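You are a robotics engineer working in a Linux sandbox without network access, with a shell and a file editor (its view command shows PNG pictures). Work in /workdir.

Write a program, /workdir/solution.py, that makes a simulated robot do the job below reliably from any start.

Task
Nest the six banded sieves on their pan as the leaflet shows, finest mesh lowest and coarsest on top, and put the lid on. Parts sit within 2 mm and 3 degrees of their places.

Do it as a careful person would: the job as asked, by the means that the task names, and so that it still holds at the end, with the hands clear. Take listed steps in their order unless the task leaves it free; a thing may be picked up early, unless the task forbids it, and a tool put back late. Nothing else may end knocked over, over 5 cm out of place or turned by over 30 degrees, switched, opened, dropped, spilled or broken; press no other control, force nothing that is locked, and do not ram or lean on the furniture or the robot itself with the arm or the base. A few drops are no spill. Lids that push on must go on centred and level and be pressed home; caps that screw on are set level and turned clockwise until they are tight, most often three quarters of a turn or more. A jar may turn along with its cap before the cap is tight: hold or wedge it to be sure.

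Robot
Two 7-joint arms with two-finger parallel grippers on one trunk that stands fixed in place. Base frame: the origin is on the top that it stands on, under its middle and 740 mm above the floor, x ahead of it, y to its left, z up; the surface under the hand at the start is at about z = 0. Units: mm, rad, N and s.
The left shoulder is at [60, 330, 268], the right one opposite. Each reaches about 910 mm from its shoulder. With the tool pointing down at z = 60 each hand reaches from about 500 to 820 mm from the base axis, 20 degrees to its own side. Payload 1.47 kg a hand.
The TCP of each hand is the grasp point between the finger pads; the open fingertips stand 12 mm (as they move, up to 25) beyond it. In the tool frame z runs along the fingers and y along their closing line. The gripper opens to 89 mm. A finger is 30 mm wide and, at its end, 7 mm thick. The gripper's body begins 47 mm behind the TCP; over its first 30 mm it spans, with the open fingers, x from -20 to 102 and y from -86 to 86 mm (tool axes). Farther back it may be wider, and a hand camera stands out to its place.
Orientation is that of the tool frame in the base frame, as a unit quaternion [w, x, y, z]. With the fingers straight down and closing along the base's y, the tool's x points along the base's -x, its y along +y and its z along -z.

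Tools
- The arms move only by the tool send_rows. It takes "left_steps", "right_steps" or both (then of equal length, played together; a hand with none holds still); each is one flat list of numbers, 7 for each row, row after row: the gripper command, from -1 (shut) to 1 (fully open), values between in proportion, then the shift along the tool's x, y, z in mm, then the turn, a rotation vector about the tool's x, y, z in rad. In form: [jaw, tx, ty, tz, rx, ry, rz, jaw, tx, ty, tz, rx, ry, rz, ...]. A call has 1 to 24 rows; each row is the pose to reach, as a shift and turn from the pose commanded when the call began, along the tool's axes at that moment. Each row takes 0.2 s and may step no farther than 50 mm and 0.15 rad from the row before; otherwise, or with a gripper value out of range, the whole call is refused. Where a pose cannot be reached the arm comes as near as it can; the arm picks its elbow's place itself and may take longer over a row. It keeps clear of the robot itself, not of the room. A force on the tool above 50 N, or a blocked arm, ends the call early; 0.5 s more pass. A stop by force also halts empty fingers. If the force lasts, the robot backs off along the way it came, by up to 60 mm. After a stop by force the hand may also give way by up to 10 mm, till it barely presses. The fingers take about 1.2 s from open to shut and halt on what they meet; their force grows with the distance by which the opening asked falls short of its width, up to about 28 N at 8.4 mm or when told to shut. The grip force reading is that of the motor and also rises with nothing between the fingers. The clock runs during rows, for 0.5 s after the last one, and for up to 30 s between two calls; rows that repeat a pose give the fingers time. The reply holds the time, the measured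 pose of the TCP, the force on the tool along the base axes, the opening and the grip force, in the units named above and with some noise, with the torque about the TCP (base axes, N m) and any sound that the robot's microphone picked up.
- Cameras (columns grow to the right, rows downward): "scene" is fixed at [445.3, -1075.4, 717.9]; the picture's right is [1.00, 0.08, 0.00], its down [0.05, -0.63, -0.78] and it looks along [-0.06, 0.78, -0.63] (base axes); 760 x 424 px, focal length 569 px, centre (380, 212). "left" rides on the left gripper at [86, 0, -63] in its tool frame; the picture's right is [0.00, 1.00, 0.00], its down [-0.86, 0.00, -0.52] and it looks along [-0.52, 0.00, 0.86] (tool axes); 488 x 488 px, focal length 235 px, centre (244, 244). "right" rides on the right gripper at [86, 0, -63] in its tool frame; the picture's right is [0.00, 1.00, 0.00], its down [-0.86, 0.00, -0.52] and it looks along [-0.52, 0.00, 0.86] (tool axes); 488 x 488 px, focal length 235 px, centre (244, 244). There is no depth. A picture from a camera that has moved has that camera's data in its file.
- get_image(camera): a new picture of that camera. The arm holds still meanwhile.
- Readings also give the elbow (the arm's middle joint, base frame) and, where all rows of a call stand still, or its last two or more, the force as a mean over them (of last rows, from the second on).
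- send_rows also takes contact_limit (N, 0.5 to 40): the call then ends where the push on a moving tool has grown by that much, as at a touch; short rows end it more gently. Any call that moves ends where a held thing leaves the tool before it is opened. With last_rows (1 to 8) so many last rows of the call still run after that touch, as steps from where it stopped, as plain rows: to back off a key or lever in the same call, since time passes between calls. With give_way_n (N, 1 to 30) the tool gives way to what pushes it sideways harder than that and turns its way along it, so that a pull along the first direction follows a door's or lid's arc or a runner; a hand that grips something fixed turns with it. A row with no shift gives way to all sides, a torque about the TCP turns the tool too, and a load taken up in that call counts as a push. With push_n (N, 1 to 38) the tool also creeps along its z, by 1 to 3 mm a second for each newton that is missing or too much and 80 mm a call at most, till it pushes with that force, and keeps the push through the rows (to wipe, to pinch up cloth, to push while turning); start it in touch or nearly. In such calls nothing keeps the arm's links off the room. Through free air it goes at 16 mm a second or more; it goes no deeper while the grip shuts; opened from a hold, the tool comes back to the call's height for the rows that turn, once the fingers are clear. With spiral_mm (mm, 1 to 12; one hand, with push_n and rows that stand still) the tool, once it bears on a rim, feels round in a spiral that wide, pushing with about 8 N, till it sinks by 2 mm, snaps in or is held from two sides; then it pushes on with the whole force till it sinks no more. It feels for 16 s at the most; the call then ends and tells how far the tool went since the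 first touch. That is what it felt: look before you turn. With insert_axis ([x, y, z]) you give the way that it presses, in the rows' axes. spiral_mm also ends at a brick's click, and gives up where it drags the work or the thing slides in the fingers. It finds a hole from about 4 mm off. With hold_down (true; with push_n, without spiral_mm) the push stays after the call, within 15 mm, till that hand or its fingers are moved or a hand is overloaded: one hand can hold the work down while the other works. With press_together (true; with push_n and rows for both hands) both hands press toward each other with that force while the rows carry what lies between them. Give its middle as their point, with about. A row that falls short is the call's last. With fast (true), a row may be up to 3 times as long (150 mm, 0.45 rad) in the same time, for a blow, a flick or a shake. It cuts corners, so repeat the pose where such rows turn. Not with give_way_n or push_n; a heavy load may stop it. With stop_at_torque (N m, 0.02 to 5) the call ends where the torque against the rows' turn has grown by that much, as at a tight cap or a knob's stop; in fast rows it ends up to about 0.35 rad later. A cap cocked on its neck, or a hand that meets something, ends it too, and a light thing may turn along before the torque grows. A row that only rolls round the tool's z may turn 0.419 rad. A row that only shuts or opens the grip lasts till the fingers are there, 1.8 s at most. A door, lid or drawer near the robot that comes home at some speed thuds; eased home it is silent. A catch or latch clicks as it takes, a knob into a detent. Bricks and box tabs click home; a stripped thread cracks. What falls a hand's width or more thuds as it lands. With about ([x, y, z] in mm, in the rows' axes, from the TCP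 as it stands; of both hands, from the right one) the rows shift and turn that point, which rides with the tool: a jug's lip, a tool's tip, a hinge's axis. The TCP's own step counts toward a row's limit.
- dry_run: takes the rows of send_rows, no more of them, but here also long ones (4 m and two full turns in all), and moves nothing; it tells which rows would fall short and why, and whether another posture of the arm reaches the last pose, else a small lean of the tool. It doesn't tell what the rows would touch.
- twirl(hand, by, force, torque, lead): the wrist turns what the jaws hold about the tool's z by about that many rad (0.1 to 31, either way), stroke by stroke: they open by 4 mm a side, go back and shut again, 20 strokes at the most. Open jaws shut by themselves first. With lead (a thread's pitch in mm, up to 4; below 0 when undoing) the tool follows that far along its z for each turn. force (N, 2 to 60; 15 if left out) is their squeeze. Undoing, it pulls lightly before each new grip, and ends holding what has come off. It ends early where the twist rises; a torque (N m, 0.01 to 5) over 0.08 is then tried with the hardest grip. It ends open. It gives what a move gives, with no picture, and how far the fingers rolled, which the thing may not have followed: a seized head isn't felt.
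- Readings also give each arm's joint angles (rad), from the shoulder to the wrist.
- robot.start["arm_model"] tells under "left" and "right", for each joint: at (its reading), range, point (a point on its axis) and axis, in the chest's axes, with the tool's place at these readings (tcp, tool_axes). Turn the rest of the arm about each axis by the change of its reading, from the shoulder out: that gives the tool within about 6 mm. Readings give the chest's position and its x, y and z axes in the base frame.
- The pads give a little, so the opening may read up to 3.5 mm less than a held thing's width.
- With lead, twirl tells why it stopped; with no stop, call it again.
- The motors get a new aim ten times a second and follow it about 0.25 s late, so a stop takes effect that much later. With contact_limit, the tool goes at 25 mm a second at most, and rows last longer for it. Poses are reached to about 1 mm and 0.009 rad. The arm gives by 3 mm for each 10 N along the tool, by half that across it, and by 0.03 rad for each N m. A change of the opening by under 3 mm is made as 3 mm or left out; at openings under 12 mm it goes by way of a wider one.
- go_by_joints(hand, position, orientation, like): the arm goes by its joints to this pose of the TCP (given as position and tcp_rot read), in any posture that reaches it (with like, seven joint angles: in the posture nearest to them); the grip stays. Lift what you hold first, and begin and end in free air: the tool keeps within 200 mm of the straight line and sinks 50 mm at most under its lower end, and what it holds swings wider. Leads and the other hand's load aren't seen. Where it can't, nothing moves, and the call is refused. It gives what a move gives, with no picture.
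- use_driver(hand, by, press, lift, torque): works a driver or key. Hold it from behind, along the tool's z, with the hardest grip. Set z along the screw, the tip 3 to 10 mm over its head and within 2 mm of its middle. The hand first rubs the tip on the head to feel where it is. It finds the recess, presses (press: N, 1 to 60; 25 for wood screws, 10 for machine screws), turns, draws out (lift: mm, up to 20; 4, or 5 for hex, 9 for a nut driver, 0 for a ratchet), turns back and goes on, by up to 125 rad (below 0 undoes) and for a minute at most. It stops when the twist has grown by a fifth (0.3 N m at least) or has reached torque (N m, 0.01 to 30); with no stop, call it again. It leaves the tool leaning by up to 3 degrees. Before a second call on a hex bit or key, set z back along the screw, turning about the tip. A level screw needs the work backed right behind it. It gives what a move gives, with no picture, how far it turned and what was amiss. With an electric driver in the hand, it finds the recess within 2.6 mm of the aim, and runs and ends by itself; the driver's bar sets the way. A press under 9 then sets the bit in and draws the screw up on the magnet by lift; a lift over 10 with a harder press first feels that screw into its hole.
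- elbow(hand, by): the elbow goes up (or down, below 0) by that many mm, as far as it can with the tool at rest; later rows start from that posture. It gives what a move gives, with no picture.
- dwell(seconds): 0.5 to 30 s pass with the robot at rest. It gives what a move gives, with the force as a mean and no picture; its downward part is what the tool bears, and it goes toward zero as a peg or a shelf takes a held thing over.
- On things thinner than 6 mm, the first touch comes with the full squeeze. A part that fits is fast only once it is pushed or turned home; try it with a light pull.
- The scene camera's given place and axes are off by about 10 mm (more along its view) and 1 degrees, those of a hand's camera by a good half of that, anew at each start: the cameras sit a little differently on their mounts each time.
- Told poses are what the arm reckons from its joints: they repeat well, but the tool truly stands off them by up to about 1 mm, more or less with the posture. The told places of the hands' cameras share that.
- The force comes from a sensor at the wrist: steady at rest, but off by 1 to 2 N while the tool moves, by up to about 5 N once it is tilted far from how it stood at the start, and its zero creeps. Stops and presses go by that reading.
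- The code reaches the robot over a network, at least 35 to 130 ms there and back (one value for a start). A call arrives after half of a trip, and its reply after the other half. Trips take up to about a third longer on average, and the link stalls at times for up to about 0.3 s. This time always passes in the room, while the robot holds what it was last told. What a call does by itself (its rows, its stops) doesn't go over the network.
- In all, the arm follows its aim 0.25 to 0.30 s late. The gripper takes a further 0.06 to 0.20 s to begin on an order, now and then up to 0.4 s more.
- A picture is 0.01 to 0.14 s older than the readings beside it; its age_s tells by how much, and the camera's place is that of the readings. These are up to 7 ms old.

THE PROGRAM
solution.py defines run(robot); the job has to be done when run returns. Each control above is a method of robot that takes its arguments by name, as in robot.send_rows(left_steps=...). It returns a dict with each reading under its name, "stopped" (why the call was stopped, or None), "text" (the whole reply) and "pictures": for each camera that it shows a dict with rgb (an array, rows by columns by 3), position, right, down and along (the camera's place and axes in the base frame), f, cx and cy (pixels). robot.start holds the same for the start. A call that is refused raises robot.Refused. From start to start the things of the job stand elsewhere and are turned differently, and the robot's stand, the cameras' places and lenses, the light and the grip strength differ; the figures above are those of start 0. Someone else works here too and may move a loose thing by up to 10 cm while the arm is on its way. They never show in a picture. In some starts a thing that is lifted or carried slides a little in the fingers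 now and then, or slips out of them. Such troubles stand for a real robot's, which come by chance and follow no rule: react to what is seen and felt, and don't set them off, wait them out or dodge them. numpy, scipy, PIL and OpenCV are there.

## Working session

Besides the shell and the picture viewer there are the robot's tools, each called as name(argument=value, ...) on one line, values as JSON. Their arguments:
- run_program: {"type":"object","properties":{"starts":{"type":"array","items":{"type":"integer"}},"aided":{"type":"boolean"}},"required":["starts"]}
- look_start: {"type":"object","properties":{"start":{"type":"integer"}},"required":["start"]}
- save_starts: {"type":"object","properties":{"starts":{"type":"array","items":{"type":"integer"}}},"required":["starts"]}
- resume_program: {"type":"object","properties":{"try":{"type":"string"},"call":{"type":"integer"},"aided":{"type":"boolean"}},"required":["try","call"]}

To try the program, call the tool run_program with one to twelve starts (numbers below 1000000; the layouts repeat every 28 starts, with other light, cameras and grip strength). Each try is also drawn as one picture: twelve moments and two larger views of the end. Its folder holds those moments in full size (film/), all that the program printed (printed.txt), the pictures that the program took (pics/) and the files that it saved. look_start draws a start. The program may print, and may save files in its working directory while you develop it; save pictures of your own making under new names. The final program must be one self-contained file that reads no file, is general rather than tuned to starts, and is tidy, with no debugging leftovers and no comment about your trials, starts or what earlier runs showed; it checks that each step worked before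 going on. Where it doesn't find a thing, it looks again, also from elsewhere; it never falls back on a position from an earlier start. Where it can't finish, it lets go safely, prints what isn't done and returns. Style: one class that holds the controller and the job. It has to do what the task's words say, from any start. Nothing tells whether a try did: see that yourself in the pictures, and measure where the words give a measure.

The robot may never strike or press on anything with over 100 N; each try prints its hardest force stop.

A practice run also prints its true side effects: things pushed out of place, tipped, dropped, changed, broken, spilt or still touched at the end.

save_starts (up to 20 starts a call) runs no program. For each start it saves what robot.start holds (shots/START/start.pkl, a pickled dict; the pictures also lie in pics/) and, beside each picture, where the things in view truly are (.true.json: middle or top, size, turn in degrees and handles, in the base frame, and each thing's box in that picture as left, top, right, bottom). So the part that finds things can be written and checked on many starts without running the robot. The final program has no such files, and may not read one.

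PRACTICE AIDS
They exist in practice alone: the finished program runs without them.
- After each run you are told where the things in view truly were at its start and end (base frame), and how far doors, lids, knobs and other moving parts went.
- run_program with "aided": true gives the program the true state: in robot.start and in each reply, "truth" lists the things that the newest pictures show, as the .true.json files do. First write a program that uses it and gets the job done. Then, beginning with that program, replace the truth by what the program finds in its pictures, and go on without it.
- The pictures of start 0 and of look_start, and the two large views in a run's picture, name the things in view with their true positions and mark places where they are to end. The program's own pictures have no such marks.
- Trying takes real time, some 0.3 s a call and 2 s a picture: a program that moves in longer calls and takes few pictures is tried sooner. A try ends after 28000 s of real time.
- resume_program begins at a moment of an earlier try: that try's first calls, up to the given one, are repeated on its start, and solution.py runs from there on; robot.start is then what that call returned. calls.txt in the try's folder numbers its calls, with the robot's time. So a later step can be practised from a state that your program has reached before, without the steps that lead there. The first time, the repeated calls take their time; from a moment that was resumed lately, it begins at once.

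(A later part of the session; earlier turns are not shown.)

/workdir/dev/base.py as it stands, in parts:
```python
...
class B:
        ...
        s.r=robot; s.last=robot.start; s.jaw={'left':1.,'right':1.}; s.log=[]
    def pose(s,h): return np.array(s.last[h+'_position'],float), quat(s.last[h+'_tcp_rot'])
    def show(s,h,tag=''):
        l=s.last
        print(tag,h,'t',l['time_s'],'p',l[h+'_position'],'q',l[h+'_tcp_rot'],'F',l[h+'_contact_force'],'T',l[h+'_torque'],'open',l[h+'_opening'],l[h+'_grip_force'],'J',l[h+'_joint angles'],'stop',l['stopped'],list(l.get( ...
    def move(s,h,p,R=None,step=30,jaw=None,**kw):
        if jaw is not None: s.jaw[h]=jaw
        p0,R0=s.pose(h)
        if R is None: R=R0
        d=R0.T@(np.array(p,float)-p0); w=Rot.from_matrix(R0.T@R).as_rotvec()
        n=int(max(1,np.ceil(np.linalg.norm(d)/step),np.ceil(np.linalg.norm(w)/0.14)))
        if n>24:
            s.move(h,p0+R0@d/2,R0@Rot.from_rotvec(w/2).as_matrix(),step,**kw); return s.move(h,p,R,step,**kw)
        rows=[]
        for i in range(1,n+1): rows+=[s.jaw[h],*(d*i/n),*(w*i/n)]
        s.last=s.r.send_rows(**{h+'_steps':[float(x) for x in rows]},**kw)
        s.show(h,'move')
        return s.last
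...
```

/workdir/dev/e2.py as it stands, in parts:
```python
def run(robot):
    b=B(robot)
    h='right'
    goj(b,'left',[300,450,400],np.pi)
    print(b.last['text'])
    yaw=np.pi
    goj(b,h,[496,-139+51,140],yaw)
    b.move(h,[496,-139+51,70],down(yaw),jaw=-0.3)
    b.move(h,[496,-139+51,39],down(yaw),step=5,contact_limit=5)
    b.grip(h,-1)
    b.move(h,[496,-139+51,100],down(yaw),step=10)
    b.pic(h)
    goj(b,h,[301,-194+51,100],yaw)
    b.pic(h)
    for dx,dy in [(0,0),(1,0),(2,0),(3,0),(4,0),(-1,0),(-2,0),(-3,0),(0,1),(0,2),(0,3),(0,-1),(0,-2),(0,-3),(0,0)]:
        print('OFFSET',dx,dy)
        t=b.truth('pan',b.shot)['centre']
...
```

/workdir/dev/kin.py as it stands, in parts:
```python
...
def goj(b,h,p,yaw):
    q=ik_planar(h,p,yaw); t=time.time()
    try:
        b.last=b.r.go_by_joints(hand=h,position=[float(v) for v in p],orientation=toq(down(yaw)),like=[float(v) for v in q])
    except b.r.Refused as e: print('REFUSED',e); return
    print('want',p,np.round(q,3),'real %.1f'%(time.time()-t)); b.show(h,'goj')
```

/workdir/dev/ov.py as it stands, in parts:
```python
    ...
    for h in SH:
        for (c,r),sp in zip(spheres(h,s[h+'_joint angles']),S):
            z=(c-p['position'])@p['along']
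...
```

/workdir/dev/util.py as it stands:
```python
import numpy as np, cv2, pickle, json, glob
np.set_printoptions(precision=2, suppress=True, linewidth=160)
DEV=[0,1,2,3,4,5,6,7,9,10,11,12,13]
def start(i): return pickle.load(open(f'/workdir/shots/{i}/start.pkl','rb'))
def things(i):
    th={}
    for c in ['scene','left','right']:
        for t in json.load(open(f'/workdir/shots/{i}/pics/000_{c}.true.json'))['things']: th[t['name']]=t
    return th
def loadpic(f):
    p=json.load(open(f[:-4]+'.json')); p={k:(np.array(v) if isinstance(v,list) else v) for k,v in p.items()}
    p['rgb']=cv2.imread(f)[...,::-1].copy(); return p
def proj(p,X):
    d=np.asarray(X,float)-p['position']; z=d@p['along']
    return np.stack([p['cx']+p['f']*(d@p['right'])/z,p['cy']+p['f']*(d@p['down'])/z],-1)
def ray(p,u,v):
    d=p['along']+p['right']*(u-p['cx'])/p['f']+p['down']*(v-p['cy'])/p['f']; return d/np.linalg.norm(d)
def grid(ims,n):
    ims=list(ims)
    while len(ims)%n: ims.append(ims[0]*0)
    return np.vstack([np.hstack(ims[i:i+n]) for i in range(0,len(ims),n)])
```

View /workdir/m1.png

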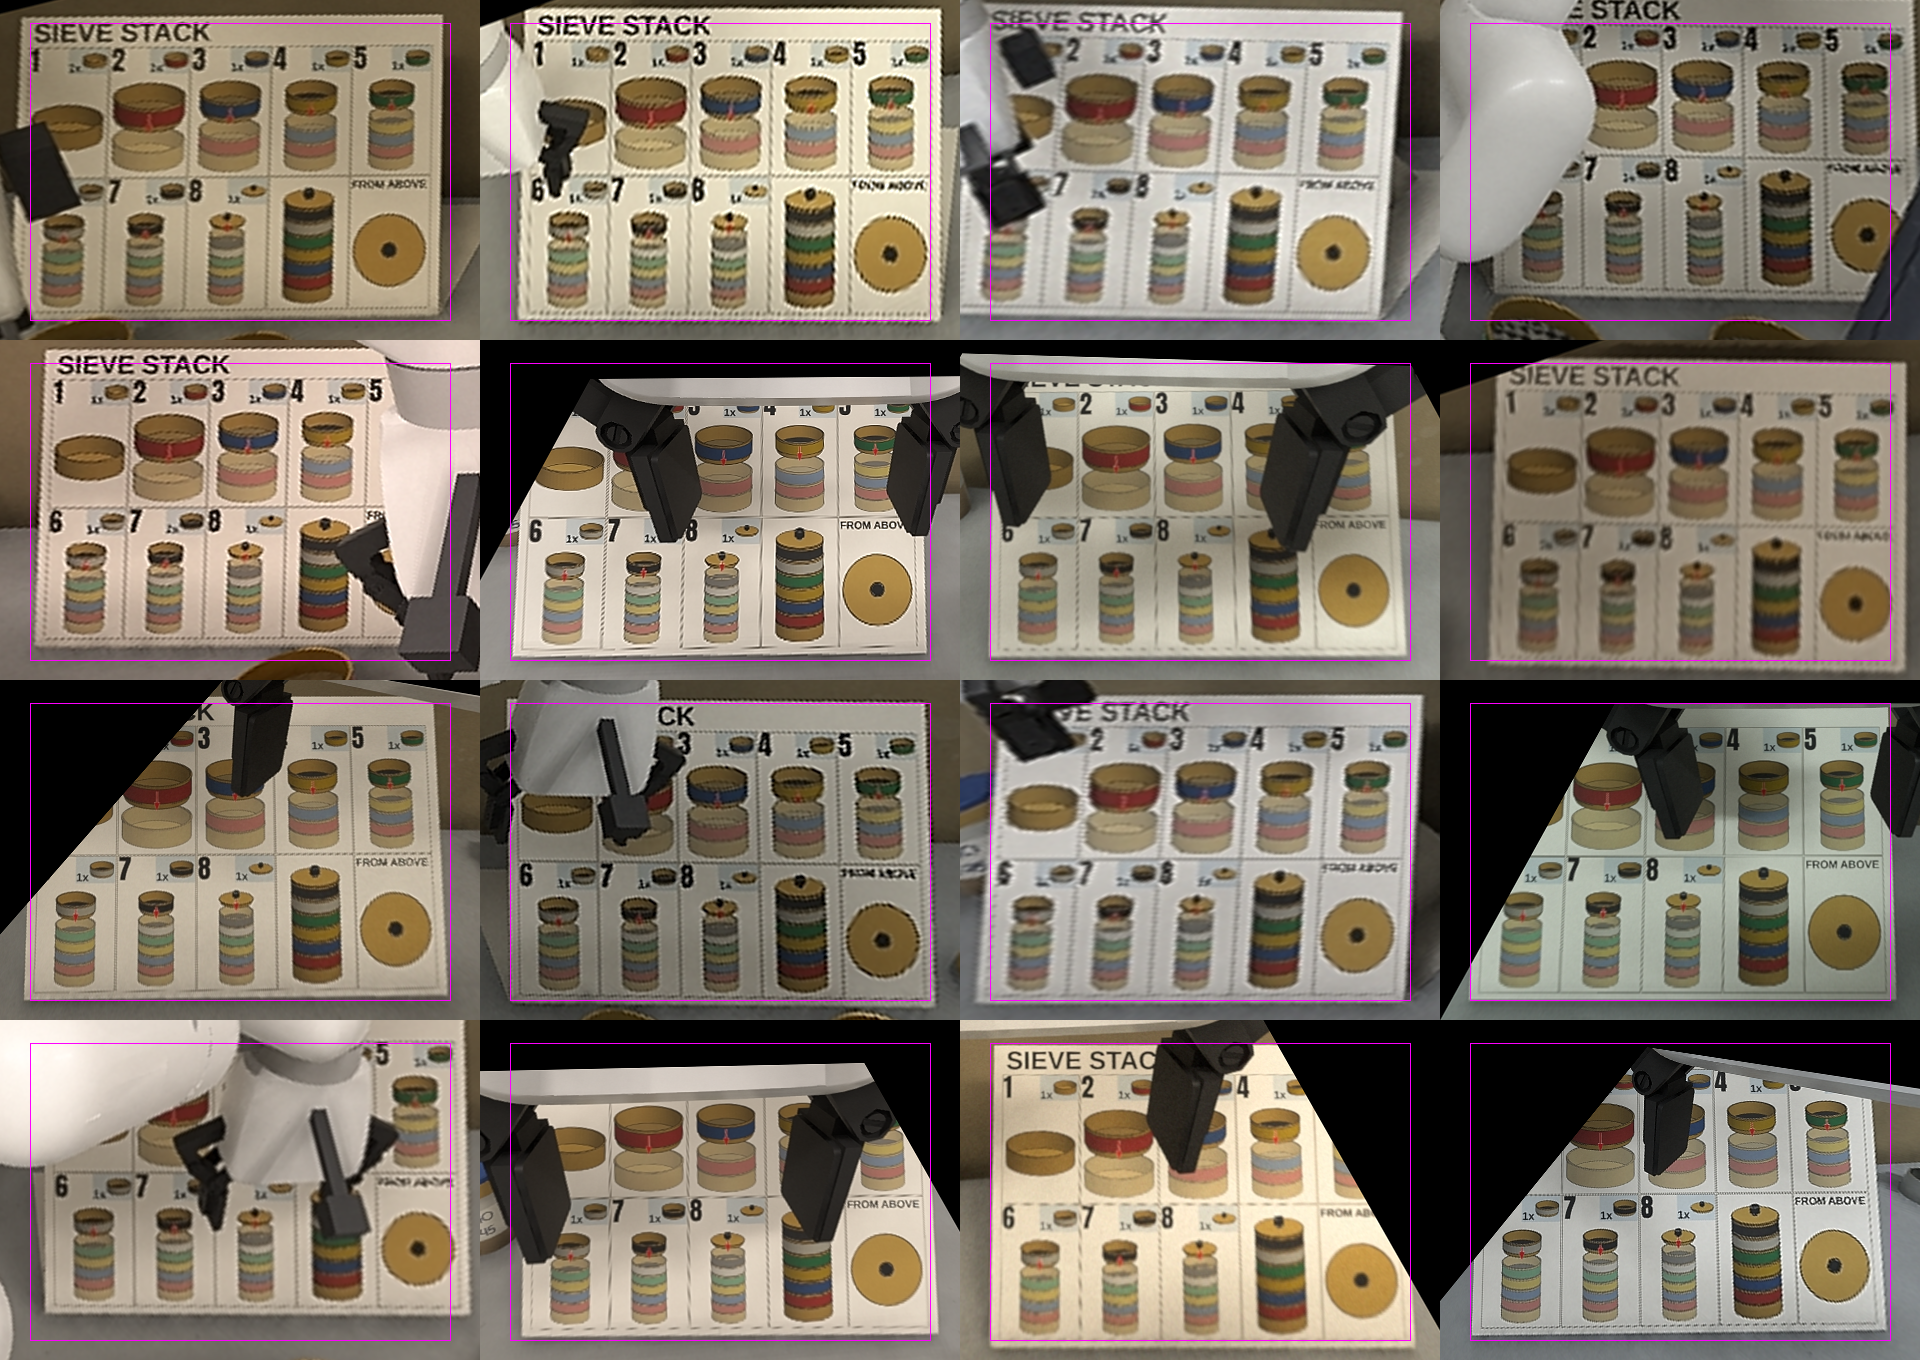

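```bash
cd /workdir; cat > dev/p0_head.py <<'EOF'
"""Nest six banded sieves on their pan, finest mesh lowest, and put the lid on.

Units are mm, rad and N, in the base frame unless said otherwise. The place of a part is the middle
of its top rim (`centre`) and the direction that its open side, or the lid's knob, faces (`normal`).
"""
from types import SimpleNamespace as Record

import cv2
import numpy as np
from scipy import ndimage
from scipy.spatial.transform import Rotation

HANDS = ("left", "right")
UP = np.array([0.0, 0.0, 1.0])

# The job, from the bottom of the stack to its top, as the leaflet shows it.
SIEVES = ("red", "blue", "yellow", "green", "white", "black")
ORDER = ("pan",) + SIEVES + ("lid",)

# The parts.
HEIGHT = {"pan": 30.0, "lid": 11.0, **{name: 38.0 for name in SIEVES}}  # underside to top rim
SKIRT = 8.0  # how far a part sinks into the one below
RADIUS = 52.5
WALL_GRIP = 50.3  # from a sieve's axis to the middle of its gripped wall
KNOB_HEIGHT, KNOB_WIDTH = 22.0, 22.0

# The leaflet: a sheet that leans back from its front edge, over a flat foot.
SHEET_WIDTH, SHEET_LENGTH, SHEET_LEAN, SHEET_FOOT = 420.0, 297.0, 0.48, 195.0
# Its drawings: across, up the sheet, width, height and how colourful each one is.
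DRAWINGS = ((-154, 192, 68, 44, 1.0), (-76, 213, 70, 46, 1.0), (-76, 167, 70, 44, 0.5),
            (2, 217, 62, 38, 0.9), (2, 172, 62, 52, 0.45), (80, 219, 52, 34, 1.0),
            (80, 174, 52, 56, 0.4), (157, 220, 44, 30, 1.0), (157, 175, 44, 60, 0.4),
            (-156, 59, 42, 92, 0.45), (-78, 59, 38, 92, 0.4), (0, 59, 34, 92, 0.45),
            (80, 72, 50, 110, 0.9), (157, 70, 62, 62, 1.0))

# The arm's links, and spheres that cover it: link, centre in the link's frame, radius.
UPPER_ARM, FOREARM, WRIST = np.array([[52.5, 0, 293], [-77.5, 0, 342.5], [-76, 0, 247]])
ARM = np.array([
    (0, 0, 0, -250, 66), (0, -55, 0, -235, 42), (0, 0, 0, -190, 56), (0, 0, 0, -130, 56),
    (0, 0, 0, -70, 56), (0, 0, 0, 0, 60), (1, 0, 75, 0, 58), (1, 0, 80, 65, 56),
    (1, 0, 10, 110, 64), (2, 10, 10, 200, 56), (2, 52, 15, 293, 60), (3, 0, -75, 0, 55),
    (3, -60, -80, 65, 55), (3, -77, -5, 90, 58), (3, -77, 0, 170, 50), (4, 0, -30, -115, 45),
    (4, 0, -65, -55, 38), (4, 0, -55, 0, 48), (5, 0, 0, 0, 50), (5, -76, 0, -10, 50),
    (5, -76, 0, 50, 45), (6, 0, 0, -145, 52), (6, 0, 18, -110, 40), (6, 0, -18, -110, 40),
    (6, 0, 22, -70, 32), (6, 0, -22, -70, 32), (6, -45, 0, -102, 32), (6, 58, 0, -92, 15),
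    (6, 90, 0, -68, 22)], float)
COLUMN, SHOULDER, FORE = 6, 10, 15  # where the fixed column and the shoulder end, and the wrist begins
# One finger: x, y, z and radius in the tool frame, and the share of the opening that adds to y.
FINGER = np.array([(-8, 4, 15, 10, 0.5), (8, 4, 15, 10, 0.5), (0, 8, -3, 18, 0.5),
                   (0, 16, -25, 20, 0.5), (0, 42, -45, 24, 0.25)])
FULL_OPENING = 89.0
# The mast between the arms, with its foot, bracket and head.
MAST = np.array([(0, 0, 10, 52), (0, 0, 55, 50), (50, 0, 105, 38), (-70, 0, 110, 45),
                 (-110, 0, 820, 110)]
                + [(-160 * t, 0, 110 + 600 * t, 30) for t in np.linspace(0, 1, 18)], float)


class SieveStacker:
    """The controller of both arms, and the job."""

    class Retry(Exception):
        """A step didn't work out; look again and try anew."""

    def __init__(self, robot):
        self.robot = robot
        self.state = robot.start
        model = robot.start["arm_model"]
        chest = np.array(robot.start["chest position"], float)
        self.shoulder = {h: chest + model[h]["point"][0] for h in HANDS}
        self.mirror = {h: np.sign(model[h]["axis"][0][2]) for h in HANDS}
        self.limits = {h: np.array(model[h]["range"], float) for h in HANDS}
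        self.opening = {h: FULL_OPENING for h in HANDS}  # as last asked for
        self.mount = {h: np.zeros(6) for h in HANDS}  # true shift and turn of each hand camera
        self.calibrated = set()
        self.parts = {}  # name -> place, of the parts that have been found and aren't in a hand
        self.stacked = ["pan"]
        self.held = None  # hand, name and place (tool frame) of the part being carried
        self.leaflet = None
        self.wall = None
        self.random = np.random.default_rng(0)

EOF
cat > dev/p1_motion.py <<'EOF'
    # ------------------------------------------------------------------ kinematics

    @staticmethod
    def unit(v):
        return v / np.maximum(np.linalg.norm(v, axis=-1, keepdims=True), 1e-9)

    @staticmethod
    def turn(axis, angle):
        """Rotation matrices about the y or the z axis."""
        angle = np.asarray(angle, float)
        i, j = {"y": (2, 0), "z": (0, 1)}[axis]
        matrix = np.tile(np.eye(3), angle.shape + (1, 1))
        matrix[..., i, i] = matrix[..., j, j] = np.cos(angle)
        matrix[..., j, i] = np.sin(angle)
        matrix[..., i, j] = -np.sin(angle)
        return matrix

    def pointing_down(self, yaw):
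        """Tool axes with the fingers straight down and the camera facing the heading `yaw`."""
        return self.turn("z", yaw) @ np.diag([-1.0, 1.0, -1.0])

    def tipping(self, start, end):
        """The shortest rotation that takes one direction to another."""
        axis = np.cross(start, end)
        angle = np.arctan2(np.linalg.norm(axis), start @ end)
        return Rotation.from_rotvec(self.unit(axis) * angle).as_matrix()

    def links(self, hand, q):
        """Origins and axes of an arm's seven link frames, for rows of joint angles."""
        q, m = np.atleast_2d(q), self.mirror[hand]
        axes = [np.tile(np.eye(3), (len(q), 1, 1))]
        axes.append(self.turn("z", m * q[:, 0]) @ self.turn("y", q[:, 1]))
        for axis, angle in (("z", m * q[:, 2]), ("y", q[:, 3]), ("z", m * q[:, 4]),
                            ("y", q[:, 5]), ("z", m * q[:, 6] + np.pi)):
            axes.append(axes[-1] @ self.turn(axis, angle))
        shoulder = np.tile(self.shoulder[hand], (len(q), 1))
        elbow = shoulder + axes[2] @ UPPER_ARM
        wrist = elbow + axes[3] @ FOREARM
        origins = [shoulder, shoulder, shoulder, elbow, wrist, wrist, wrist + axes[5] @ WRIST]
        return np.stack(origins, 1), np.stack(axes, 1)

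    def solve(self, hand, position, axes, swing=0.0):
        """Elbow-up joint angles for rows of tool poses, NaN where there are none.

        `swing` turns the wrist about the tool, out of the upright plane through the shoulder.
        """
        reach = np.atleast_2d(position) - self.shoulder[hand]
        axes = np.broadcast_to(axes, (len(reach), 3, 3))
        heading = np.arctan2(reach[:, 1], reach[:, 0]) + swing
        z6 = axes[:, :, 2]
        y6 = self.unit(np.cross(np.c_[np.cos(heading), np.sin(heading), 0 * heading], z6))
        x6 = np.cross(y6, z6)
        wrist = reach - WRIST[0] * x6 - WRIST[2] * z6
        upper, fore = np.linalg.norm(UPPER_ARM), np.linalg.norm(FOREARM)
        with np.errstate(invalid="ignore"):
            bend = np.arccos(((wrist ** 2).sum(1) - upper ** 2 - fore ** 2) / (2 * upper * fore))
            q4 = bend + np.arctan2(*UPPER_ARM[::2]) - np.arctan2(*FOREARM[::2])
            seen = self.turn("y", -q4) @ UPPER_ARM + FOREARM  # the wrist in the forearm's axes
            along_x, along_z = (wrist * x6).sum(1), (wrist * z6).sum(1)
            q6 = np.arctan2(-along_x, along_z) - np.arccos(seen[:, 2] / np.hypot(along_x, along_z))
        z4 = np.cos(q6)[:, None] * z6 - np.sin(q6)[:, None] * x6
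        x4 = (wrist - seen[:, 2:] * z4) / seen[:, :1]
        y4 = np.cross(z4, x4)
        r3 = np.stack([x4, y4, z4], -1) @ self.turn("y", -q4)
        side = np.where(r3[:, 2, 0] <= 0, 1.0, -1.0)
        q1 = np.arctan2(side * r3[:, 1, 2], side * r3[:, 0, 2])
        q2 = side * np.arccos(np.clip(r3[:, 2, 2], -1, 1))
        q3 = np.arctan2(side * r3[:, 2, 1], -side * r3[:, 2, 0])
        q5 = np.arctan2(-(y6 * x4).sum(1), (y6 * y4).sum(1))
        q7 = np.arctan2(-(axes[:, :, 0] * y6).sum(1), -(axes[:, :, 0] * x6).sum(1))
        m = self.mirror[hand]
        q = np.c_[m * q1, q2, m * q3, q4, m * q5, (q6 + np.pi) % (2 * np.pi) - np.pi, m * q7]
        room = np.array([0.1, 0.1, 1.6, 0.04, 1.0, 0.1, 0.3])  # kept to each joint's stops
        low, high = self.limits[hand].T
        q[~((q > low + room) & (q < high - room) & (bend[:, None] > 0.3)).all(1)] = np.nan
        return q

    def joints(self, hand):
        return np.array(self.state[hand + "_joint angles"], float)

    def pose(self, hand):
        w, x, y, z = self.state[hand + "_tcp_rot"]
        position = np.array(self.state[hand + "_position"], float)
        return position, Rotation.from_quat([x, y, z, w]).as_matrix()

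    # ------------------------------------------------------------------ keeping clear

    def spheres(self, hand, q, opening, load=None):
        """Centres and radii of spheres over the arm, its fingers and its load, in this order."""
        table = [ARM * [1, 1, self.mirror[hand], 1, 1]]
        for side in (-1, 1):
            y = side * (FINGER[:, 1] + opening * FINGER[:, 4])
            table.append(np.c_[np.full(len(y), 6), FINGER[:, 0], y, FINGER[:, 2:4]])
        if load is not None:
            size = max(HEIGHT[load.name] / 2, 12)
            middle = load.centre - load.normal * HEIGHT[load.name] / 2
            ring = middle + (RADIUS + 4 - size) * self.around(load.normal, 14)
            table.append(np.c_[np.full(len(ring), 6), ring, np.full(len(ring), size + 2)])
        table = np.vstack(table)
        link = table[:, 0].astype(int)
        origins, axes = self.links(hand, q)
        return origins[:, link] + np.einsum("nsij,sj->nsi", axes[:, link], table[:, 1:4]), table[:, 4]

    def around(self, normal, count):
        """Evenly spread directions square to `normal`."""
        first = self.unit(np.cross(normal, [0, 1, 0] if abs(normal[1]) < 0.9 else [1, 0, 0]))
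        angle = np.linspace(0, 2 * np.pi, count, endpoint=False)[:, None]
        return np.cos(angle) * first + np.sin(angle) * np.cross(normal, first)

    @staticmethod
    def other(hand):
        return HANDS[1 - HANDS.index(hand)]

    @staticmethod
    def part_distance(part, points):
        """How far points are outside the cylinder that encloses a part."""
        offset = points - part.centre
        height = offset @ part.normal
        out = np.sqrt(np.maximum((offset ** 2).sum(-1) - height ** 2, 0)) - RADIUS
        above = np.maximum(height - (KNOB_HEIGHT if part.name == "lid" else 0),
                           -HEIGHT[part.name] - height)
        return np.hypot(np.maximum(out, 0), np.maximum(above, 0)) + np.minimum(np.maximum(out, above), 0)

    def room_distance(self, points):
        """How far points are from the leaflet and from the strip along the wall behind it."""
        offset = points - self.leaflet.origin
        behind = offset @ self.leaflet.back
        sheet = np.maximum.reduce([
            points[..., 2] * np.sin(SHEET_LEAN) - behind * np.cos(SHEET_LEAN),
            -behind, behind - SHEET_FOOT, points[..., 2] - SHEET_LENGTH * np.cos(SHEET_LEAN),
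            np.abs(offset @ self.leaflet.across) - SHEET_WIDTH / 2])
        strip = 95.0  # fittings on the wall, and things that stand along it
        return np.minimum(sheet - 12, self.wall.distance - strip - points @ self.wall.normal)

    def clearance(self, hand, q, opening, load=None, touching=(), other_q=None):
        """The least gap of an arm and its load to anything else, for rows of joint angles.

        The fingers and the load may touch the table and the parts named in `touching`.
        """
        q = np.atleast_2d(q)
        result = np.full(len(q), -np.inf)
        valid = ~np.isnan(q).any(1)
        if not valid.any():
            return result
        centres, radii = self.spheres(hand, q[valid], opening, load)
        moving, size = centres[:, COLUMN:], radii[COLUMN:]
        gripping = np.arange(COLUMN, len(radii)) >= len(ARM)
        gap = np.where(gripping & bool(touching), np.inf, moving[..., 2])
        gap = np.minimum(gap, self.room_distance(moving))
        for part in self.parts.values():
            if load is None or part.name != load.name:
                distance = self.part_distance(part, moving)
                gap = np.minimum(gap, np.where(gripping & (part.name in touching), np.inf, distance))
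        other = self.other(hand)
        fixed, fixed_size = self.spheres(
            other, self.joints(other) if other_q is None else other_q, FULL_OPENING)
        fixed, fixed_size = np.vstack([fixed[0], MAST[:, :3]]), np.r_[fixed_size + 10, MAST[:, 3]]
        squares = (moving ** 2).sum(-1)[..., None] - 2 * moving @ fixed.T + (fixed ** 2).sum(1)
        gap = np.minimum(gap, (np.sqrt(np.maximum(squares, 0)) - fixed_size).min(-1)) - size
        own = np.linalg.norm(centres[:, FORE:, None] - centres[:, None, :SHOULDER], axis=-1)
        own = (own - radii[FORE:, None] - radii[:SHOULDER]).min((1, 2))
        result[valid] = np.minimum(gap.min(1), own + 8)
        return result

    def sweep(self, start, end):
        """Postures along a straight move of the joints, about 15 mm apart."""
        count = int(np.abs(end - start) @ [600, 600, 300, 450, 250, 250, 110] / 15) + 2
        return np.linspace(start, end, count)

    def route(self, hand, start, goal, opening, load=None, other_q=None, tries=250):
        """Postures that lead freely from `start` to `goal`; with a load, as low as may be."""
        ends = self.clearance(hand, [start, goal], opening, load, other_q=other_q)
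        wanted = 18.0
        tool = self.links(hand, [start, goal])[0][:, 6] - self.shoulder[hand]
        radius, height = np.hypot(tool[:, 0], tool[:, 1]), tool[:, 2] + self.shoulder[hand][2]
        share = np.sort(self.random.uniform(-0.1, 1.1, (tries, 2)), 1).reshape(-1)
        spread = np.repeat(np.linspace(0.1, 1, tries), 2)
        lean = self.random.normal(0, 150 * spread)
        rise = self.random.uniform(0, 1, 2 * tries) * (np.ptp(height) + 350 * spread)
        out = np.clip(np.interp(share, [0, 1], radius) + lean, 230, 690)
        vias = self.solve(hand, np.c_[self.shoulder[hand][:2] + out[:, None] * [1, 0], height.min() + rise],
                          self.pointing_down(np.pi))
        heading = [q[0] + q[2] * np.cos(q[1]) for q in (start, goal)]
        vias[:, 0] = np.clip(heading[0] + share * (heading[1] - heading[0]), -2.9, 2.9)
        vias[:, 6] = np.interp(share, [0, 1], [start[6], goal[6]])
        free = self.clearance(hand, vias, opening, load, other_q=other_q) >= wanted
        options = [[start, goal]] + [[start, via, goal] for via in vias[free]]
        options += [[start, *pair, goal] for pair in vias.reshape(-1, 2, 7)[free.reshape(-1, 2).all(1)]]

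        def cost(path):
            points = self.links(hand, path)[0][:, 6]
            weight = 1 + (0.002 * (points[1:, 2] + points[:-1, 2]) if load is not None else 0)
            return (np.linalg.norm(np.diff(points, axis=0), axis=1) * weight).sum() + 100 * len(path)

        for path in sorted(options, key=cost):
            steps = np.vstack([self.sweep(a, b) for a, b in zip(path, path[1:])])
            index = np.arange(len(steps))
            needed = np.minimum(wanted, np.minimum(ends[0] + index, ends[1] + index[::-1]) - 1.5)
            if all((self.clearance(hand, steps[pick], opening, load, other_q=other_q) >= needed[pick]).all()
                   for pick in (index[::6], index)):
                return path[1:]
        return None

    # ------------------------------------------------------------------ moving

    def load_of(self, hand):
        return self.held if self.held is not None and self.held.hand == hand else None

    def call(self, control, **arguments):
        """Use a control that moves or waits; tell why it stopped early, if it did."""
        try:
            self.state = getattr(self.robot, control)(**arguments)
        except self.robot.Refused as refusal:
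            raise self.Retry(f"{control} was refused: {refusal}")
        if self.held is not None and not self.grip_holds(self.held.hand, self.held.name):
            name, self.held = self.held.name, None
            raise self.Retry(f"the {name} part slipped out of the fingers")
        return self.state["stopped"]

    def grip_holds(self, hand, name):
        low, high = (KNOB_WIDTH - 6, KNOB_WIDTH + 5) if name == "lid" else (1.5, 11.0)
        return low < self.state[hand + "_opening"] < high

    def move(self, hand, position, axes=None, step=25.0, touch=None):
        """Take the tool along a straight line; with `touch`, tell whether it met something."""
        here, facing = self.pose(hand)
        shift = facing.T @ (position - here)
        spin = np.zeros(3) if axes is None else Rotation.from_matrix(facing.T @ axes).as_rotvec()
        count = int(np.clip(max(np.linalg.norm(shift) / step, np.linalg.norm(spin) / 0.1), 0, 22)) + 1
        jaw = 2 * self.opening[hand] / FULL_OPENING - 1
        rows = [[jaw, *(share * shift), *(share * spin)] for share in [*np.arange(1, count + 1) / count, 1]]
        arguments = {hand + "_steps": [float(value) for row in rows for value in row]}
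        if touch is not None:
            arguments["contact_limit"] = touch
        stopped = self.call("send_rows", **arguments)
        if stopped and touch is None:
            raise self.Retry(f"the {hand} hand was stopped: {stopped}")
        return bool(stopped)

    def rise(self, hand, by, step=25.0):
        self.move(hand, self.pose(hand)[0] + by * UP, step=step)

    def set_opening(self, hand, opening):
        if opening != self.opening[hand]:
            self.opening[hand] = opening
            jaw = float(2 * opening / FULL_OPENING - 1)
            self.call("send_rows", **{hand + "_steps": [jaw, 0, 0, 0, 0, 0, 0] * 2})

    def travel(self, hand, goal):
        """Take an arm to a posture along a free route."""
        start = self.joints(hand)
        if np.abs(goal - start).max() < 0.02:
            return
        path = self.route(hand, start, goal, self.opening[hand], self.load_of(hand))
        if path is None:
            raise self.Retry(f"no free way for the {hand} arm")
        for end in path:
            legs = int(np.abs((end - start)[:4]).max() / 1.1) + 1
            for q in np.linspace(start, end, legs + 1)[1:]:
                origins, axes = self.links(hand, q)
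                x, y, z, w = Rotation.from_matrix(axes[0, 6]).as_quat().tolist()
                stopped = self.call("go_by_joints", hand=hand, position=origins[0, 6].tolist(),
                                    orientation=[w, x, y, z], like=q.tolist())
                if stopped:
                    raise self.Retry(f"the {hand} arm was stopped: {stopped}")
            start = end

    def lookout(self, hand, heading, radius=400.0, height=380.0, yaw=np.pi):
        """A high posture; `heading` counts from straight ahead toward the other arm."""
        heading = heading * self.mirror[hand]
        spot = self.shoulder[hand][:2] + radius * np.array([np.cos(heading), np.sin(heading)])
        return self.solve(hand, [*spot, height], self.pointing_down(heading + yaw))[0]

    def rest_posture(self, hand):
        """Where an arm waits: turned to its own side as little as leaves the work free."""
        options = np.array([self.lookout(hand, -heading, 430.0, 400.0) for heading in np.arange(1.3, 2.8, 0.15)])
        gaps = self.clearance(hand, options, FULL_OPENING)
        return options[np.argmax(gaps >= min(50, gaps.max()))]

    # ------------------------------------------------------------------ choosing grips

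    @staticmethod
    def grip_on(hand, name, side):
        """A part's place in the tool frame: a sieve is held by its wall, the lid by its knob."""
        centre = [0, 0, 28.0] if name == "lid" else [0, side * WALL_GRIP, 2.0]
        return Record(hand=hand, name=name, centre=np.array(centre, float), normal=-UP)

    @staticmethod
    def opening_for(name):
        return KNOB_WIDTH + 20 if name == "lid" else 24.0

    def approaches(self, grip, place, lifts, touching, loaded):
        """Ways for a hand to be at a part's place with this grip and to rise straight from there.

        Gives a cost and the posture at the last of `lifts` for each, the best first.
        """
        hand = grip.hand
        yaw, swing = (a.ravel() for a in np.meshgrid(np.arange(36) * np.pi / 18, [0, -0.4, 0.4, -0.8, 0.8]))
        axes = self.tipping(UP, place.normal) @ self.pointing_down(yaw)
        position = place.centre - axes @ grip.centre
        gap = np.full(len(yaw), np.inf)
        rest = self.rest_posture(self.other(hand))
        for lift in lifts:
            q = self.solve(hand, position + lift * place.normal, axes, swing)
            q[gap < 0] = np.nan
            gap = np.minimum(gap, self.clearance(hand, q, self.opening_for(grip.name),
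                                                 grip if loaded else None, touching, rest))
        cost = (60 / (np.clip(gap, 0, 40) + 4) + 4 * np.abs(swing) + 0.3 * np.abs(q[:, 6]) ** 2
                + 8 * np.maximum(q[:, 3] - 2.85, 0) + 3 * np.maximum(1.2 - q[:, 3], 0))
        return [Record(cost=cost[i], q=q[i], axes=axes[i]) for i in np.argsort(cost) if gap[i] > 2]

    def plan_transfer(self, part, seat, hands=HANDS):
        """The hand, grip and postures with which to take a part and bring it over a seat."""
        options = []
        for hand in hands:
            for side in (1,) if part.name == "lid" else (1, -1):
                grip = self.grip_on(hand, part.name, side)
                picks = self.approaches(grip, part, (0, 35, 70), (part.name,), True)
                sets = picks and self.approaches(grip, seat, (0, 85, 25, 50), self.stacked, True)
                for pick in picks[:12]:
                    for put in sets[:12]:
                        cost = pick.cost + put.cost + 0.5 * abs(pick.q[6] - put.q[6])
                        cost += 0 if hand == self.working else 2.5
                        options.append(Record(cost=cost, grip=grip, pick=pick, put=put))
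        options.sort(key=lambda option: option.cost)
        for plan in options[:3] + options[3::max(len(options) // 12, 1)]:
            hand = plan.grip.hand
            rest = self.rest_posture(self.other(hand))
            if self.route(hand, plan.pick.q, plan.put.q, 5.0, plan.grip, rest, 120) is not None:
                return plan
        return None

EOF
sed -i 's/        self.random = np.random.default_rng(0)/        self.working = None  # the hand that was used last\n&/' dev/p0_head.py
cat > dev/t_plan.py <<'EOF'
import time,sys
exec(open('dev/util.py').read())
exec(open('dev/p0_head.py').read()+open('dev/p1_motion.py').read())
def short(n): return n.split('-')[0] if 'banded' in n else n.split()[-1]
def setup(i):
    s=start(i); J=SieveStacker(Record(start=s)); J.state=dict(s)
    th=things(i)
    if i==1: th['small sieve pan']={'centre':[225,-200,15]}
    for n,t in th.items():
        k=short(n)
        if k in ORDER: J.parts[k]=Record(name=k,centre=np.array([*t['centre'][:2],HEIGHT[k]]),normal=UP)
    t=th['sieve stack leaflet']; a=np.radians(t['yaw']); e=np.array([np.cos(a),np.sin(a),0]); n=np.array([-e[1],e[0],0])
    J.leaflet=Record(origin=np.array([*t['centre'][:2],0])-96.5*n,back=n,across=e)
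    a=np.radians(round(t['yaw']/45)*45); n=np.array([-np.sin(a),np.cos(a),0])
    J.wall=Record(normal=n,distance=np.array(t['centre'])@n+130)
    return J
if __name__=='__main__':
  J=setup(0)
  rng=np.random.default_rng(0)
  for h in HANDS:
    P=np.c_[rng.uniform(-300,700,2000),rng.uniform(-700,700,2000),rng.uniform(30,400,2000)]
    A=Rotation.from_rotvec(rng.normal(0,.1,(2000,3))).as_matrix()@J.pointing_down(rng.uniform(0,7,2000))
    q=J.solve(h,P,A,rng.choice([0,.4,-.8],2000)); ok=~np.isnan(q).any(1); o,ax=J.links(h,q[ok])
    print(ok.mean(),np.abs(o[:,6]-P[ok]).max(),np.abs(ax[:,6]-A[ok]).max())
  for i in DEV:
    J=setup(i); print('start',i,[ (J.clearance(h,J.joints(h),89),J.rest_posture(h)[0]) for h in HANDS])
    for k in ORDER[1:]:
        t=time.time(); top=J.parts[J.stacked[-1]]
        seat=Record(name=k,centre=top.centre+UP*(HEIGHT[k]-SKIRT),normal=UP)
        p=J.plan_transfer(J.parts[k],seat)
        if p is None: print('   ',k,'NONE',J.parts[k].centre)
        else:
            print('   ',k,p.grip.hand,'%.1f %.1f'%(p.pick.cost,p.put.cost),p.pick.q,p.put.q,'%.1fs'%(time.time()-t)); J.working=p.grip.hand
        J.parts[k]=seat; J.stacked.append(k)
EOF
python3 dev/t_plan.py
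```

```text
0.4495 4.263256414560601e-12 1.1969591984239969e-14
0.466 5.286437954055145e-12 1.2878587085651816e-14
start 0 [(array([90.78]), np.float64(-2.2)), (array([167.89]), np.float64(-1.2999999999999998))]
    red right 1.4 1.4 [ 0.31  0.2   0.    2.15  0.    0.79 -0.21] [ 0.33 -0.47 -0.    2.85 -0.    0.76 -0.19] 0.3s
    blue right 5.0 1.4 [ 1.33  0.02 -0.    2.38  0.    0.73 -0.24] [ 0.33 -0.55 -0.    2.81 -0.    0.89 -0.19] 0.2s
    yellow right 2.5 1.5 [-0.24 -0.66  0.    2.97  0.    0.83 -0.76] [ 0.37 -0.51 -0.    2.68 -0.    0.97 -0.68] 0.2s
    green right 2.5 1.4 [ 0.88  0.11 -0.    2.28  0.    0.75 -0.17] [ 0.69 -0.73  0.    2.73  0.    1.14 -0.18] 0.2s
    white right 1.4 1.4 [-0.73 -0.04 -0.    2.46 -0.    0.72 -0.03] [ 0.33 -0.71  0.    2.63  0.    1.22 -0.02] 0.2s
    black right 1.9 1.4 [ 1.01 -0.43  0.    2.83  0.    0.75 -0.39] [ 0.34 -0.65  0.    2.51  0.    1.28 -0.36] 0.2s
    lid right 1.4 1.4 [-0.12  0.63 -0.    1.5   0.    1.01  0.05] [ 0.51 -0.71 -0.    2.46 -0.    1.39 -0.01] 0.1s
start 1 [(array([85.02]), np.float64(-1.3000000000000005)), (array([181.28]), np.float64(-1.3000000000000005))]
    red right 1.5 2.5 [-0.17 -0.29  0.    2.71  0.    0.72  0.71] [ 0.83 -0.65 -0.    2.96  0.    0.83  0.83] 0.1s
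    blue right 1.4 2.1 [ 1.34  0.18 -0.    2.19  0.    0.78 -0.23] [ 0.49 -0.75 -0.    2.92 -0.    0.97 -0.73] 0.2s
    yellow right 1.5 1.6 [ 0.41 -0.23  0.    2.66  0.    0.71  0.41] [ 0.85 -0.82 -0.    2.86 -0.    1.1   0.68] 0.2s
    green right 1.4 1.4 [ 0.96 -0.03 -0.    2.44 -0.    0.72  0.26] [ 0.9  -0.97  0.    2.84  0.    1.27  0.21] 0.2s
    white right 1.9 1.5 [-1.21 -0.52  0.    2.89  0.    0.77 -0.86] [ 0.49 -0.85 -0.    2.71 -0.    1.29 -0.73] 0.2s
    black right 6.3 1.5 [ 2.39 -1.42 -1.02  2.99 -1.01  1.5  -0.71] [ 0.47 -0.88  0.    2.64  0.    1.39 -0.58] 0.2s
    lid right 1.4 1.4 [-0.84  0.11  0.    2.29 -0.    0.75  0.03] [ 0.67 -0.97 -0.    2.59 -0.    1.52 -0.03] 0.2s
start 2 [(array([45.16]), np.float64(-2.3499999999999996)), (array([194.61]), np.float64(-1.3000000000000005))]
    red right 1.4 1.5 [ 0.13  0.13 -0.    2.26  0.    0.76 -0.22] [ 0.33 -0.48 -0.    2.85  0.    0.76 -0.19] 0.2s
    blue right 2.6 1.4 [ 1.15 -0.59 -0.    2.94 -0.    0.8  -0.6 ] [ 0.36 -0.48 -0.    2.76 -0.    0.87 -0.52] 0.2s
    yellow right 1.4 1.4 [-0.34 -0.44  0.    2.84  0.    0.75 -0.51] [ 0.36 -0.54  0.    2.7   0.    0.98 -0.52] 0.2s
    green right 1.7 1.5 [ 0.71  0.01  0.    2.4  -0.    0.73 -0.69] [ 0.37 -0.55 -0.    2.62 -0.    1.07 -0.68] 0.2s
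    white right 1.4 1.4 [-0.5   0.22 -0.    2.13 -0.    0.79  0.02] [ 0.33 -0.71 -0.    2.63 -0.    1.22 -0.02] 0.2s
    black right 1.4 1.4 [ 1.06 -0.08  0.    2.51  0.    0.72  0.01] [ 0.33 -0.72 -0.    2.55 -0.    1.31 -0.02] 0.2s
    lid right 1.5 1.4 [ 0.05  0.83  0.    1.17 -0.    1.14  0.05] [ 0.51 -0.71 -0.    2.46 -0.    1.39 -0.01] 0.1s
start 3 [(array([60.52]), np.float64(-2.3499999999999996)), (array([93.22]), np.float64(-1.3000000000000003))]
    red right 1.8 2.0 [0.57 0.07 0.   2.33 0.   0.74 0.05] [ 1.06 -0.44 -0.    2.83 -0.    0.75  0.01] 0.2s
    blue right 3.0 2.0 [ 1.05  0.65  0.95  1.8  -0.62  1.02  0.33] [ 1.07 -0.59 -0.    2.83 -0.    0.9   0.37] 0.3s
    yellow right 1.5 2.1 [ 0.37 -0.47 -0.    2.85 -0.    0.75 -0.68] [ 1.08 -0.47 -0.    2.66 -0.    0.96 -0.49] 0.2s
    green right 3.9 1.8 [ 1.34  0.31 -0.    2.01  0.    0.83  0.64] [ 1.07 -0.69 -0.    2.71 -0.    1.12  0.37] 0.2s
    white right 1.4 1.4 [-0.37 -0.46  0.    2.85  0.    0.75 -0.2 ] [ 1.06 -0.61  0.    2.57  0.    1.18 -0.16] 0.2s
    black right 1.6 1.4 [ 0.95  0.05  0.    2.35 -0.    0.74  0.26] [ 1.06 -0.69 -0.    2.54 -0.    1.3   0.19] 0.2s
    lid right 1.4 1.4 [ 0.38  0.36  0.    1.93 -0.    0.85  0.03] [ 1.23 -0.64 -0.    2.42 -0.    1.36  0.01] 0.2s
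start 4 [(array([144.03]), np.float64(-1.3000000000000005)), (array([174.35]), np.float64(-1.3000000000000005))]
    red right 1.8 2.5 [-0.31 -0.3  -0.    2.72 -0.    0.72 -0.14] [ 0.49 -0.68 -0.    2.98 -0.    0.84 -0.73] 0.1s
    blue right 1.5 2.1 [ 1.46  0.19  0.    2.17 -0.    0.78  0.58] [ 0.86 -0.77 -0.    2.93 -0.    0.98  0.68] 0.2s
    yellow right 6.0 1.6 [ 0.68 -1.46 -1.01  3.   -1.    1.53 -0.49] [ 0.49 -0.81  0.    2.86  0.    1.09 -0.73] 0.1s
    green right 1.4 1.4 [ 0.98  0.47 -0.    1.77  0.    0.91 -0.24] [ 0.43 -0.95 -0.    2.84 -0.    1.26 -0.26] 0.2s
    white right 1.9 1.5 [-1.12 -0.53  0.    2.9   0.    0.78 -0.77] [ 0.49 -0.85 -0.    2.71 -0.    1.29 -0.73] 0.2s
    black right 1.4 1.4 [ 0.93  0.01  0.    2.4  -0.    0.73  0.05] [ 0.91 -1.01 -0.    2.69 -0.    1.46  0.04] 0.2s
    lid right 1.4 1.4 [-0.8   0.16  0.    2.21 -0.    0.77 -0.1 ] [ 0.67 -0.97 -0.    2.59 -0.    1.52 -0.03] 0.1s
start 5 [(array([113.7]), np.float64(-1.3)), (array([181.04]), np.float64(-1.3))]
    red right 1.4 2.5 [ 0.22 -0.2   0.    2.63  0.    0.71 -0.3 ] [ 1.05 -0.27  0.    2.69  0.    0.72 -0.35] 0.2s
    blue right 2.3 1.7 [ 0.83  0.12  0.    2.27 -0.    0.76 -0.04] [ 1.06 -0.28  0.    2.6   0.    0.83  0.01] 0.2s
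    yellow right 2.5 1.4 [ 0.4  -0.45  0.    2.84  0.    0.75 -0.3 ] [ 0.78 -0.29 -0.    2.51 -0.    0.92 -0.27] 0.2s
    green right 1.4 1.4 [ 0.92  0.48 -0.    1.74  0.    0.92  0.05] [ 0.77 -0.39 -0.    2.5  -0.    1.03  0.08] 0.2s
    white right 3.2 1.6 [-0.06 -0.77  0.    3.03  0.    0.88  1.16] [ 1.01 -0.27 -0.    2.31 -0.    1.1   0.84] 0.2s
    black right 1.4 1.4 [ 1.34  0.15  0.    2.22 -0.    0.77 -0.05] [ 1.06 -0.43 -0.    2.36 -0.    1.21  0.01] 0.2s
    lid right 1.4 1.4 [-0.36 -0.25 -0.    2.68 -0.    0.71 -0.01] [ 0.92 -0.43 -0.    2.27 -0.    1.3   0.04] 0.1s
start 6 [(array([136.27]), np.float64(-1.3)), (array([171.73]), np.float64(-1.3))]
    red right 1.4 1.4 [ 0.37 -0.12  0.    2.55  0.    0.71  0.19] [ 0.88 -0.46 -0.    2.84 -0.    0.76  0.18] 0.2s
    blue right 1.8 1.4 [ 1.08  0.54 -0.    1.64  0.    0.95  0.04] [ 0.88 -0.58 -0.    2.82 -0.    0.9   0.01] 0.2s
    yellow right 3.7 1.6 [ 1.28 -0.74 -0.    3.02 -0.    0.87 -1.69] [ 0.58 -0.47 -0.    2.65 -0.    0.96 -0.82] 0.2s
    green right 1.9 1.4 [ 1.18 -0.1   0.    2.53  0.    0.71  0.14] [ 0.52 -0.71 -0.    2.72 -0.    1.13  0.17] 0.2s
    white right 3.3 1.6 [-0.84 -0.78 -0.    3.04 -0.    0.89 -1.19] [ 0.58 -0.54 -0.    2.53 -0.    1.15 -0.82] 0.1s
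    black right 1.4 1.4 [ 0.91  0.25  0.    2.08 -0.    0.8   0.04] [ 0.88 -0.71 -0.    2.55 -0.    1.3   0.01] 0.2s
    lid right 1.4 1.4 [-0.46 -0.05  0.    2.48  0.    0.72  0.07] [ 0.7  -0.69 -0.    2.45 -0.    1.38 -0.  ] 0.1s
start 7 [(array([191.26]), np.float64(-1.3)), (array([190.55]), np.float64(-1.3))]
    red right 2.7 2.0 [-0.57 -0.65  0.    2.97 -0.    0.83 -1.09] [ 0.26 -0.51 -0.    2.88 -0.    0.78 -1.13] 0.1s
    blue right 1.5 1.6 [ 0.97  0.39 -0.    1.88  0.    0.87 -0.78] [ 0.21 -0.63 -0.    2.86 -0.    0.92 -0.84] 0.2s
    yellow right 1.4 1.4 [ 0.5  -0.02 -0.    2.44 -0.    0.73  0.33] [ 0.56 -0.79  0.    2.85 -0.    1.08  0.39] 0.2s
    green right 1.5 1.4 [ 0.7   0.47  0.    1.77 -0.    0.91 -0.17] [ 0.58 -0.95 -0.    2.84  0.    1.26 -0.12] 0.2s
    white right 1.4 1.4 [-1.43 -0.38 -0.    2.79 -0.    0.73 -0.04] [ 0.13 -0.92 -0.    2.74 -0.    1.33 -0.04] 0.2s
    black right 1.5 1.5 [ 1.17 -0.31  0.    2.73  0.    0.72  0.65] [ 0.54 -0.81 -0.    2.6  -0.    1.35  0.54] 0.2s
    lid right 1.4 1.4 [-0.83  0.19  0.    2.17 -0.    0.78  0.04] [ 0.36 -0.89  0.    2.56  0.    1.48  0.01] 0.1s
start 9 [(array([61.2]), np.float64(-2.2)), (array([184.23]), np.float64(-1.2999999999999998))]
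    red left 1.7 2.7 [ 0.81  0.14  0.    2.24 -0.    0.76 -0.07] [ 1.11  0.19 -0.    2.17  0.    0.79  0.06] 0.2s
    blue right 1.8 1.8 [ 1.54  0.17 -0.    2.19  0.    0.77  0.49] [ 0.69 -0.64  0.    2.86 -0.    0.92 -0.01] 0.2s
    yellow right 2.7 1.4 [ 0.24 -0.42  0.    2.82  0.    0.74 -0.46] [ 0.7  -0.62  0.    2.75  0.    1.   -0.35] 0.2s
    green right 1.7 1.4 [ 1.16 -0.05 -0.    2.48 -0.    0.72 -0.24] [ 0.69 -0.69  0.    2.71  0.    1.12 -0.18] 0.2s
    white right 1.8 1.6 [-0.17 -0.5  -0.    2.88 -0.    0.77  0.87] [ 1.01 -0.59  0.    2.56  0.    1.17  0.83] 0.2s
    black left 2.9 1.5 [ 1.52  0.26  0.    2.08 -0.    0.81 -0.92] [ 1.14  0.15  0.    1.77 -0.    1.23 -0.78] 0.2s
    lid left 1.4 1.4 [ 0.84  0.56  0.    1.62 -0.    0.96 -0.04] [ 1.21  0.02 -0.    1.84  0.    1.29 -0.01] 0.1s
start 10 [(array([115.86]), np.float64(-1.3000000000000007)), (array([126.25]), np.float64(-1.3000000000000007))]
    red right 2.3 2.3 [-0.2  -0.12 -0.    2.55  0.    0.71 -0.02] [ 0.19 -0.59 -0.    2.92 -0.    0.8  -0.69] 0.1s
    blue right 1.5 1.6 [ 0.99  0.27  0.    2.06 -0.    0.81 -0.76] [ 0.21 -0.63  0.    2.86  0.    0.92 -0.84] 0.2s
    yellow right 1.7 1.5 [-0.47 -0.48  0.    2.86  0.    0.76 -0.82] [ 0.19 -0.72  0.    2.81  0.    1.05 -0.69] 0.1s
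    green right 2.4 1.4 [ 0.62  0.02  0.    2.39 -0.    0.73 -0.08] [ 0.58 -0.95 -0.    2.84 -0.    1.26 -0.12] 0.2s
    white right 1.5 1.4 [-1.4  -0.48 -0.    2.86 -0.    0.76 -0.53] [ 0.17 -0.81  0.    2.68  0.    1.26 -0.53] 0.2s
    black right 1.5 1.4 [ 0.97 -0.34  0.    2.76  0.    0.73  0.1 ] [ 0.58 -0.91 -0.    2.65 -0.    1.41  0.05] 0.2s
    lid right 2.3 1.4 [-0.44  0.38  0.    1.9   0.    0.86  0.43] [ 0.36 -0.89 -0.    2.56 -0.    1.48  0.36] 0.2s
start 11 [(array([-38.26]), np.float64(-2.6499999999999986)), (array([176.28]), np.float64(-1.3))]
    red left 1.7 1.4 [ 0.89  0.48  0.    1.75 -0.    0.92 -0.51] [ 1.12  0.78  0.    1.24 -0.    1.12 -0.46] 0.2s
    blue left 2.9 1.5 [ 1.68  0.2  -0.    2.15  0.    0.79  0.81] [ 1.13  0.53  0.    1.56 -0.    1.05  0.78] 0.2s
    yellow right 1.4 1.4 [ 0.06  0.03 -0.    2.37  0.    0.74  0.06] [ 0.47 -0.76 -0.    2.83 -0.    1.07  0.12] 0.1s
    green right 3.1 1.4 [ 1.24 -0.07 -0.    2.49 -0.    0.72  0.01] [ 0.06 -0.83 -0.    2.78 -0.    1.19  0.06] 0.2s
    white right 1.4 1.4 [-0.55 -0.36 -0.    2.77 -0.    0.73 -0.03] [ 0.47 -0.85  0.    2.7  -0.    1.29 -0.06] 0.2s
    black left 2.7 1.5 [ 1.37  0.22  0.    2.12 -0.    0.79  1.02] [ 1.13  0.46  0.    1.32 -0.    1.36  0.78] 0.2s
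    lid right 1.4 1.4 [-0.16  0.51 -0.    1.7   0.    0.93  0.02] [ 0.26 -0.81 -0.    2.52 -0.    1.43  0.09] 0.1s
start 12 [(array([60.]), np.float64(-1.3000000000000003)), (array([114.95]), np.float64(-1.3000000000000003))]
    red left 1.6 1.4 [ 1.    0.58  0.    1.58 -0.    0.98 -0.05] [ 1.06 -0.21  0.    2.63  0.    0.72  0.01] 0.2s
    blue left 1.4 1.4 [ 0.01 -0.45  0.    2.84 -0.    0.75  0.19] [ 1.06 -0.25  0.    2.57  0.    0.82  0.18] 0.2s
    yellow left 1.4 1.4 [ 1.29  0.14 -0.    2.24  0.    0.76  0.07] [ 1.06 -0.33  0.    2.55  0.    0.93  0.01] 0.2s
    green left 1.8 1.4 [ 0.44 -0.04  0.    2.46  0.    0.72  0.1 ] [ 1.06 -0.38  0.    2.49  0.    1.03  0.01] 0.2s
    white left 2.7 1.4 [ 1.26  0.43 -0.    1.82  0.    0.89  0.39] [ 0.79 -0.49 -0.    2.49 -0.    1.14  0.44] 0.2s
    black left 1.5 1.4 [ 0.81  0.29  0.    2.03 -0.    0.82  0.63] [ 1.04 -0.34  0.    2.28  0.    1.2   0.52] 0.2s
    lid right 1.4 1.4 [-0.05 -0.25 -0.    2.68 -0.    0.71 -0.05] [ 1.06 -0.14 -0.    2.01 -0.    1.27  0.01] 0.1s
start 13 [(array([137.81]), np.float64(-1.3000000000000003)), (array([184.63]), np.float64(-1.3000000000000003))]
    red right 1.9 2.0 [-0.27 -0.1   0.    2.52  0.    0.72 -0.44] [ 0.21 -0.55  0.    2.9   0.    0.79 -0.84] 0.1s
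    blue NONE [127.   3.  38.]
    yellow right 2.5 1.6 [-0.49 -0.62 -0.    2.95 -0.    0.81 -1.01] [ 0.21 -0.69  0.    2.8   0.    1.03 -0.84] 0.1s
    green right 1.4 1.4 [ 0.98  0.05  0.    2.35 -0.    0.74  0.11] [ 0.58 -0.91 -0.    2.82 -0.    1.23  0.05] 0.2s
    white right 1.4 1.4 [-0.81 -0.46 -0.    2.85 -0.    0.75  0.42] [ 0.56 -0.84 -0.    2.7  -0.    1.28  0.39] 0.2s
    black right 1.4 1.4 [ 0.59 -0.07  0.    2.5   0.    0.72  0.07] [ 0.58 -0.91  0.    2.65 -0.    1.41  0.05] 0.2s
    lid right 1.4 1.4 [-0.45  0.33  0.    1.98 -0.    0.83  0.25] [ 0.36 -0.89 -0.    2.56 -0.    1.48  0.18] 0.1s
```

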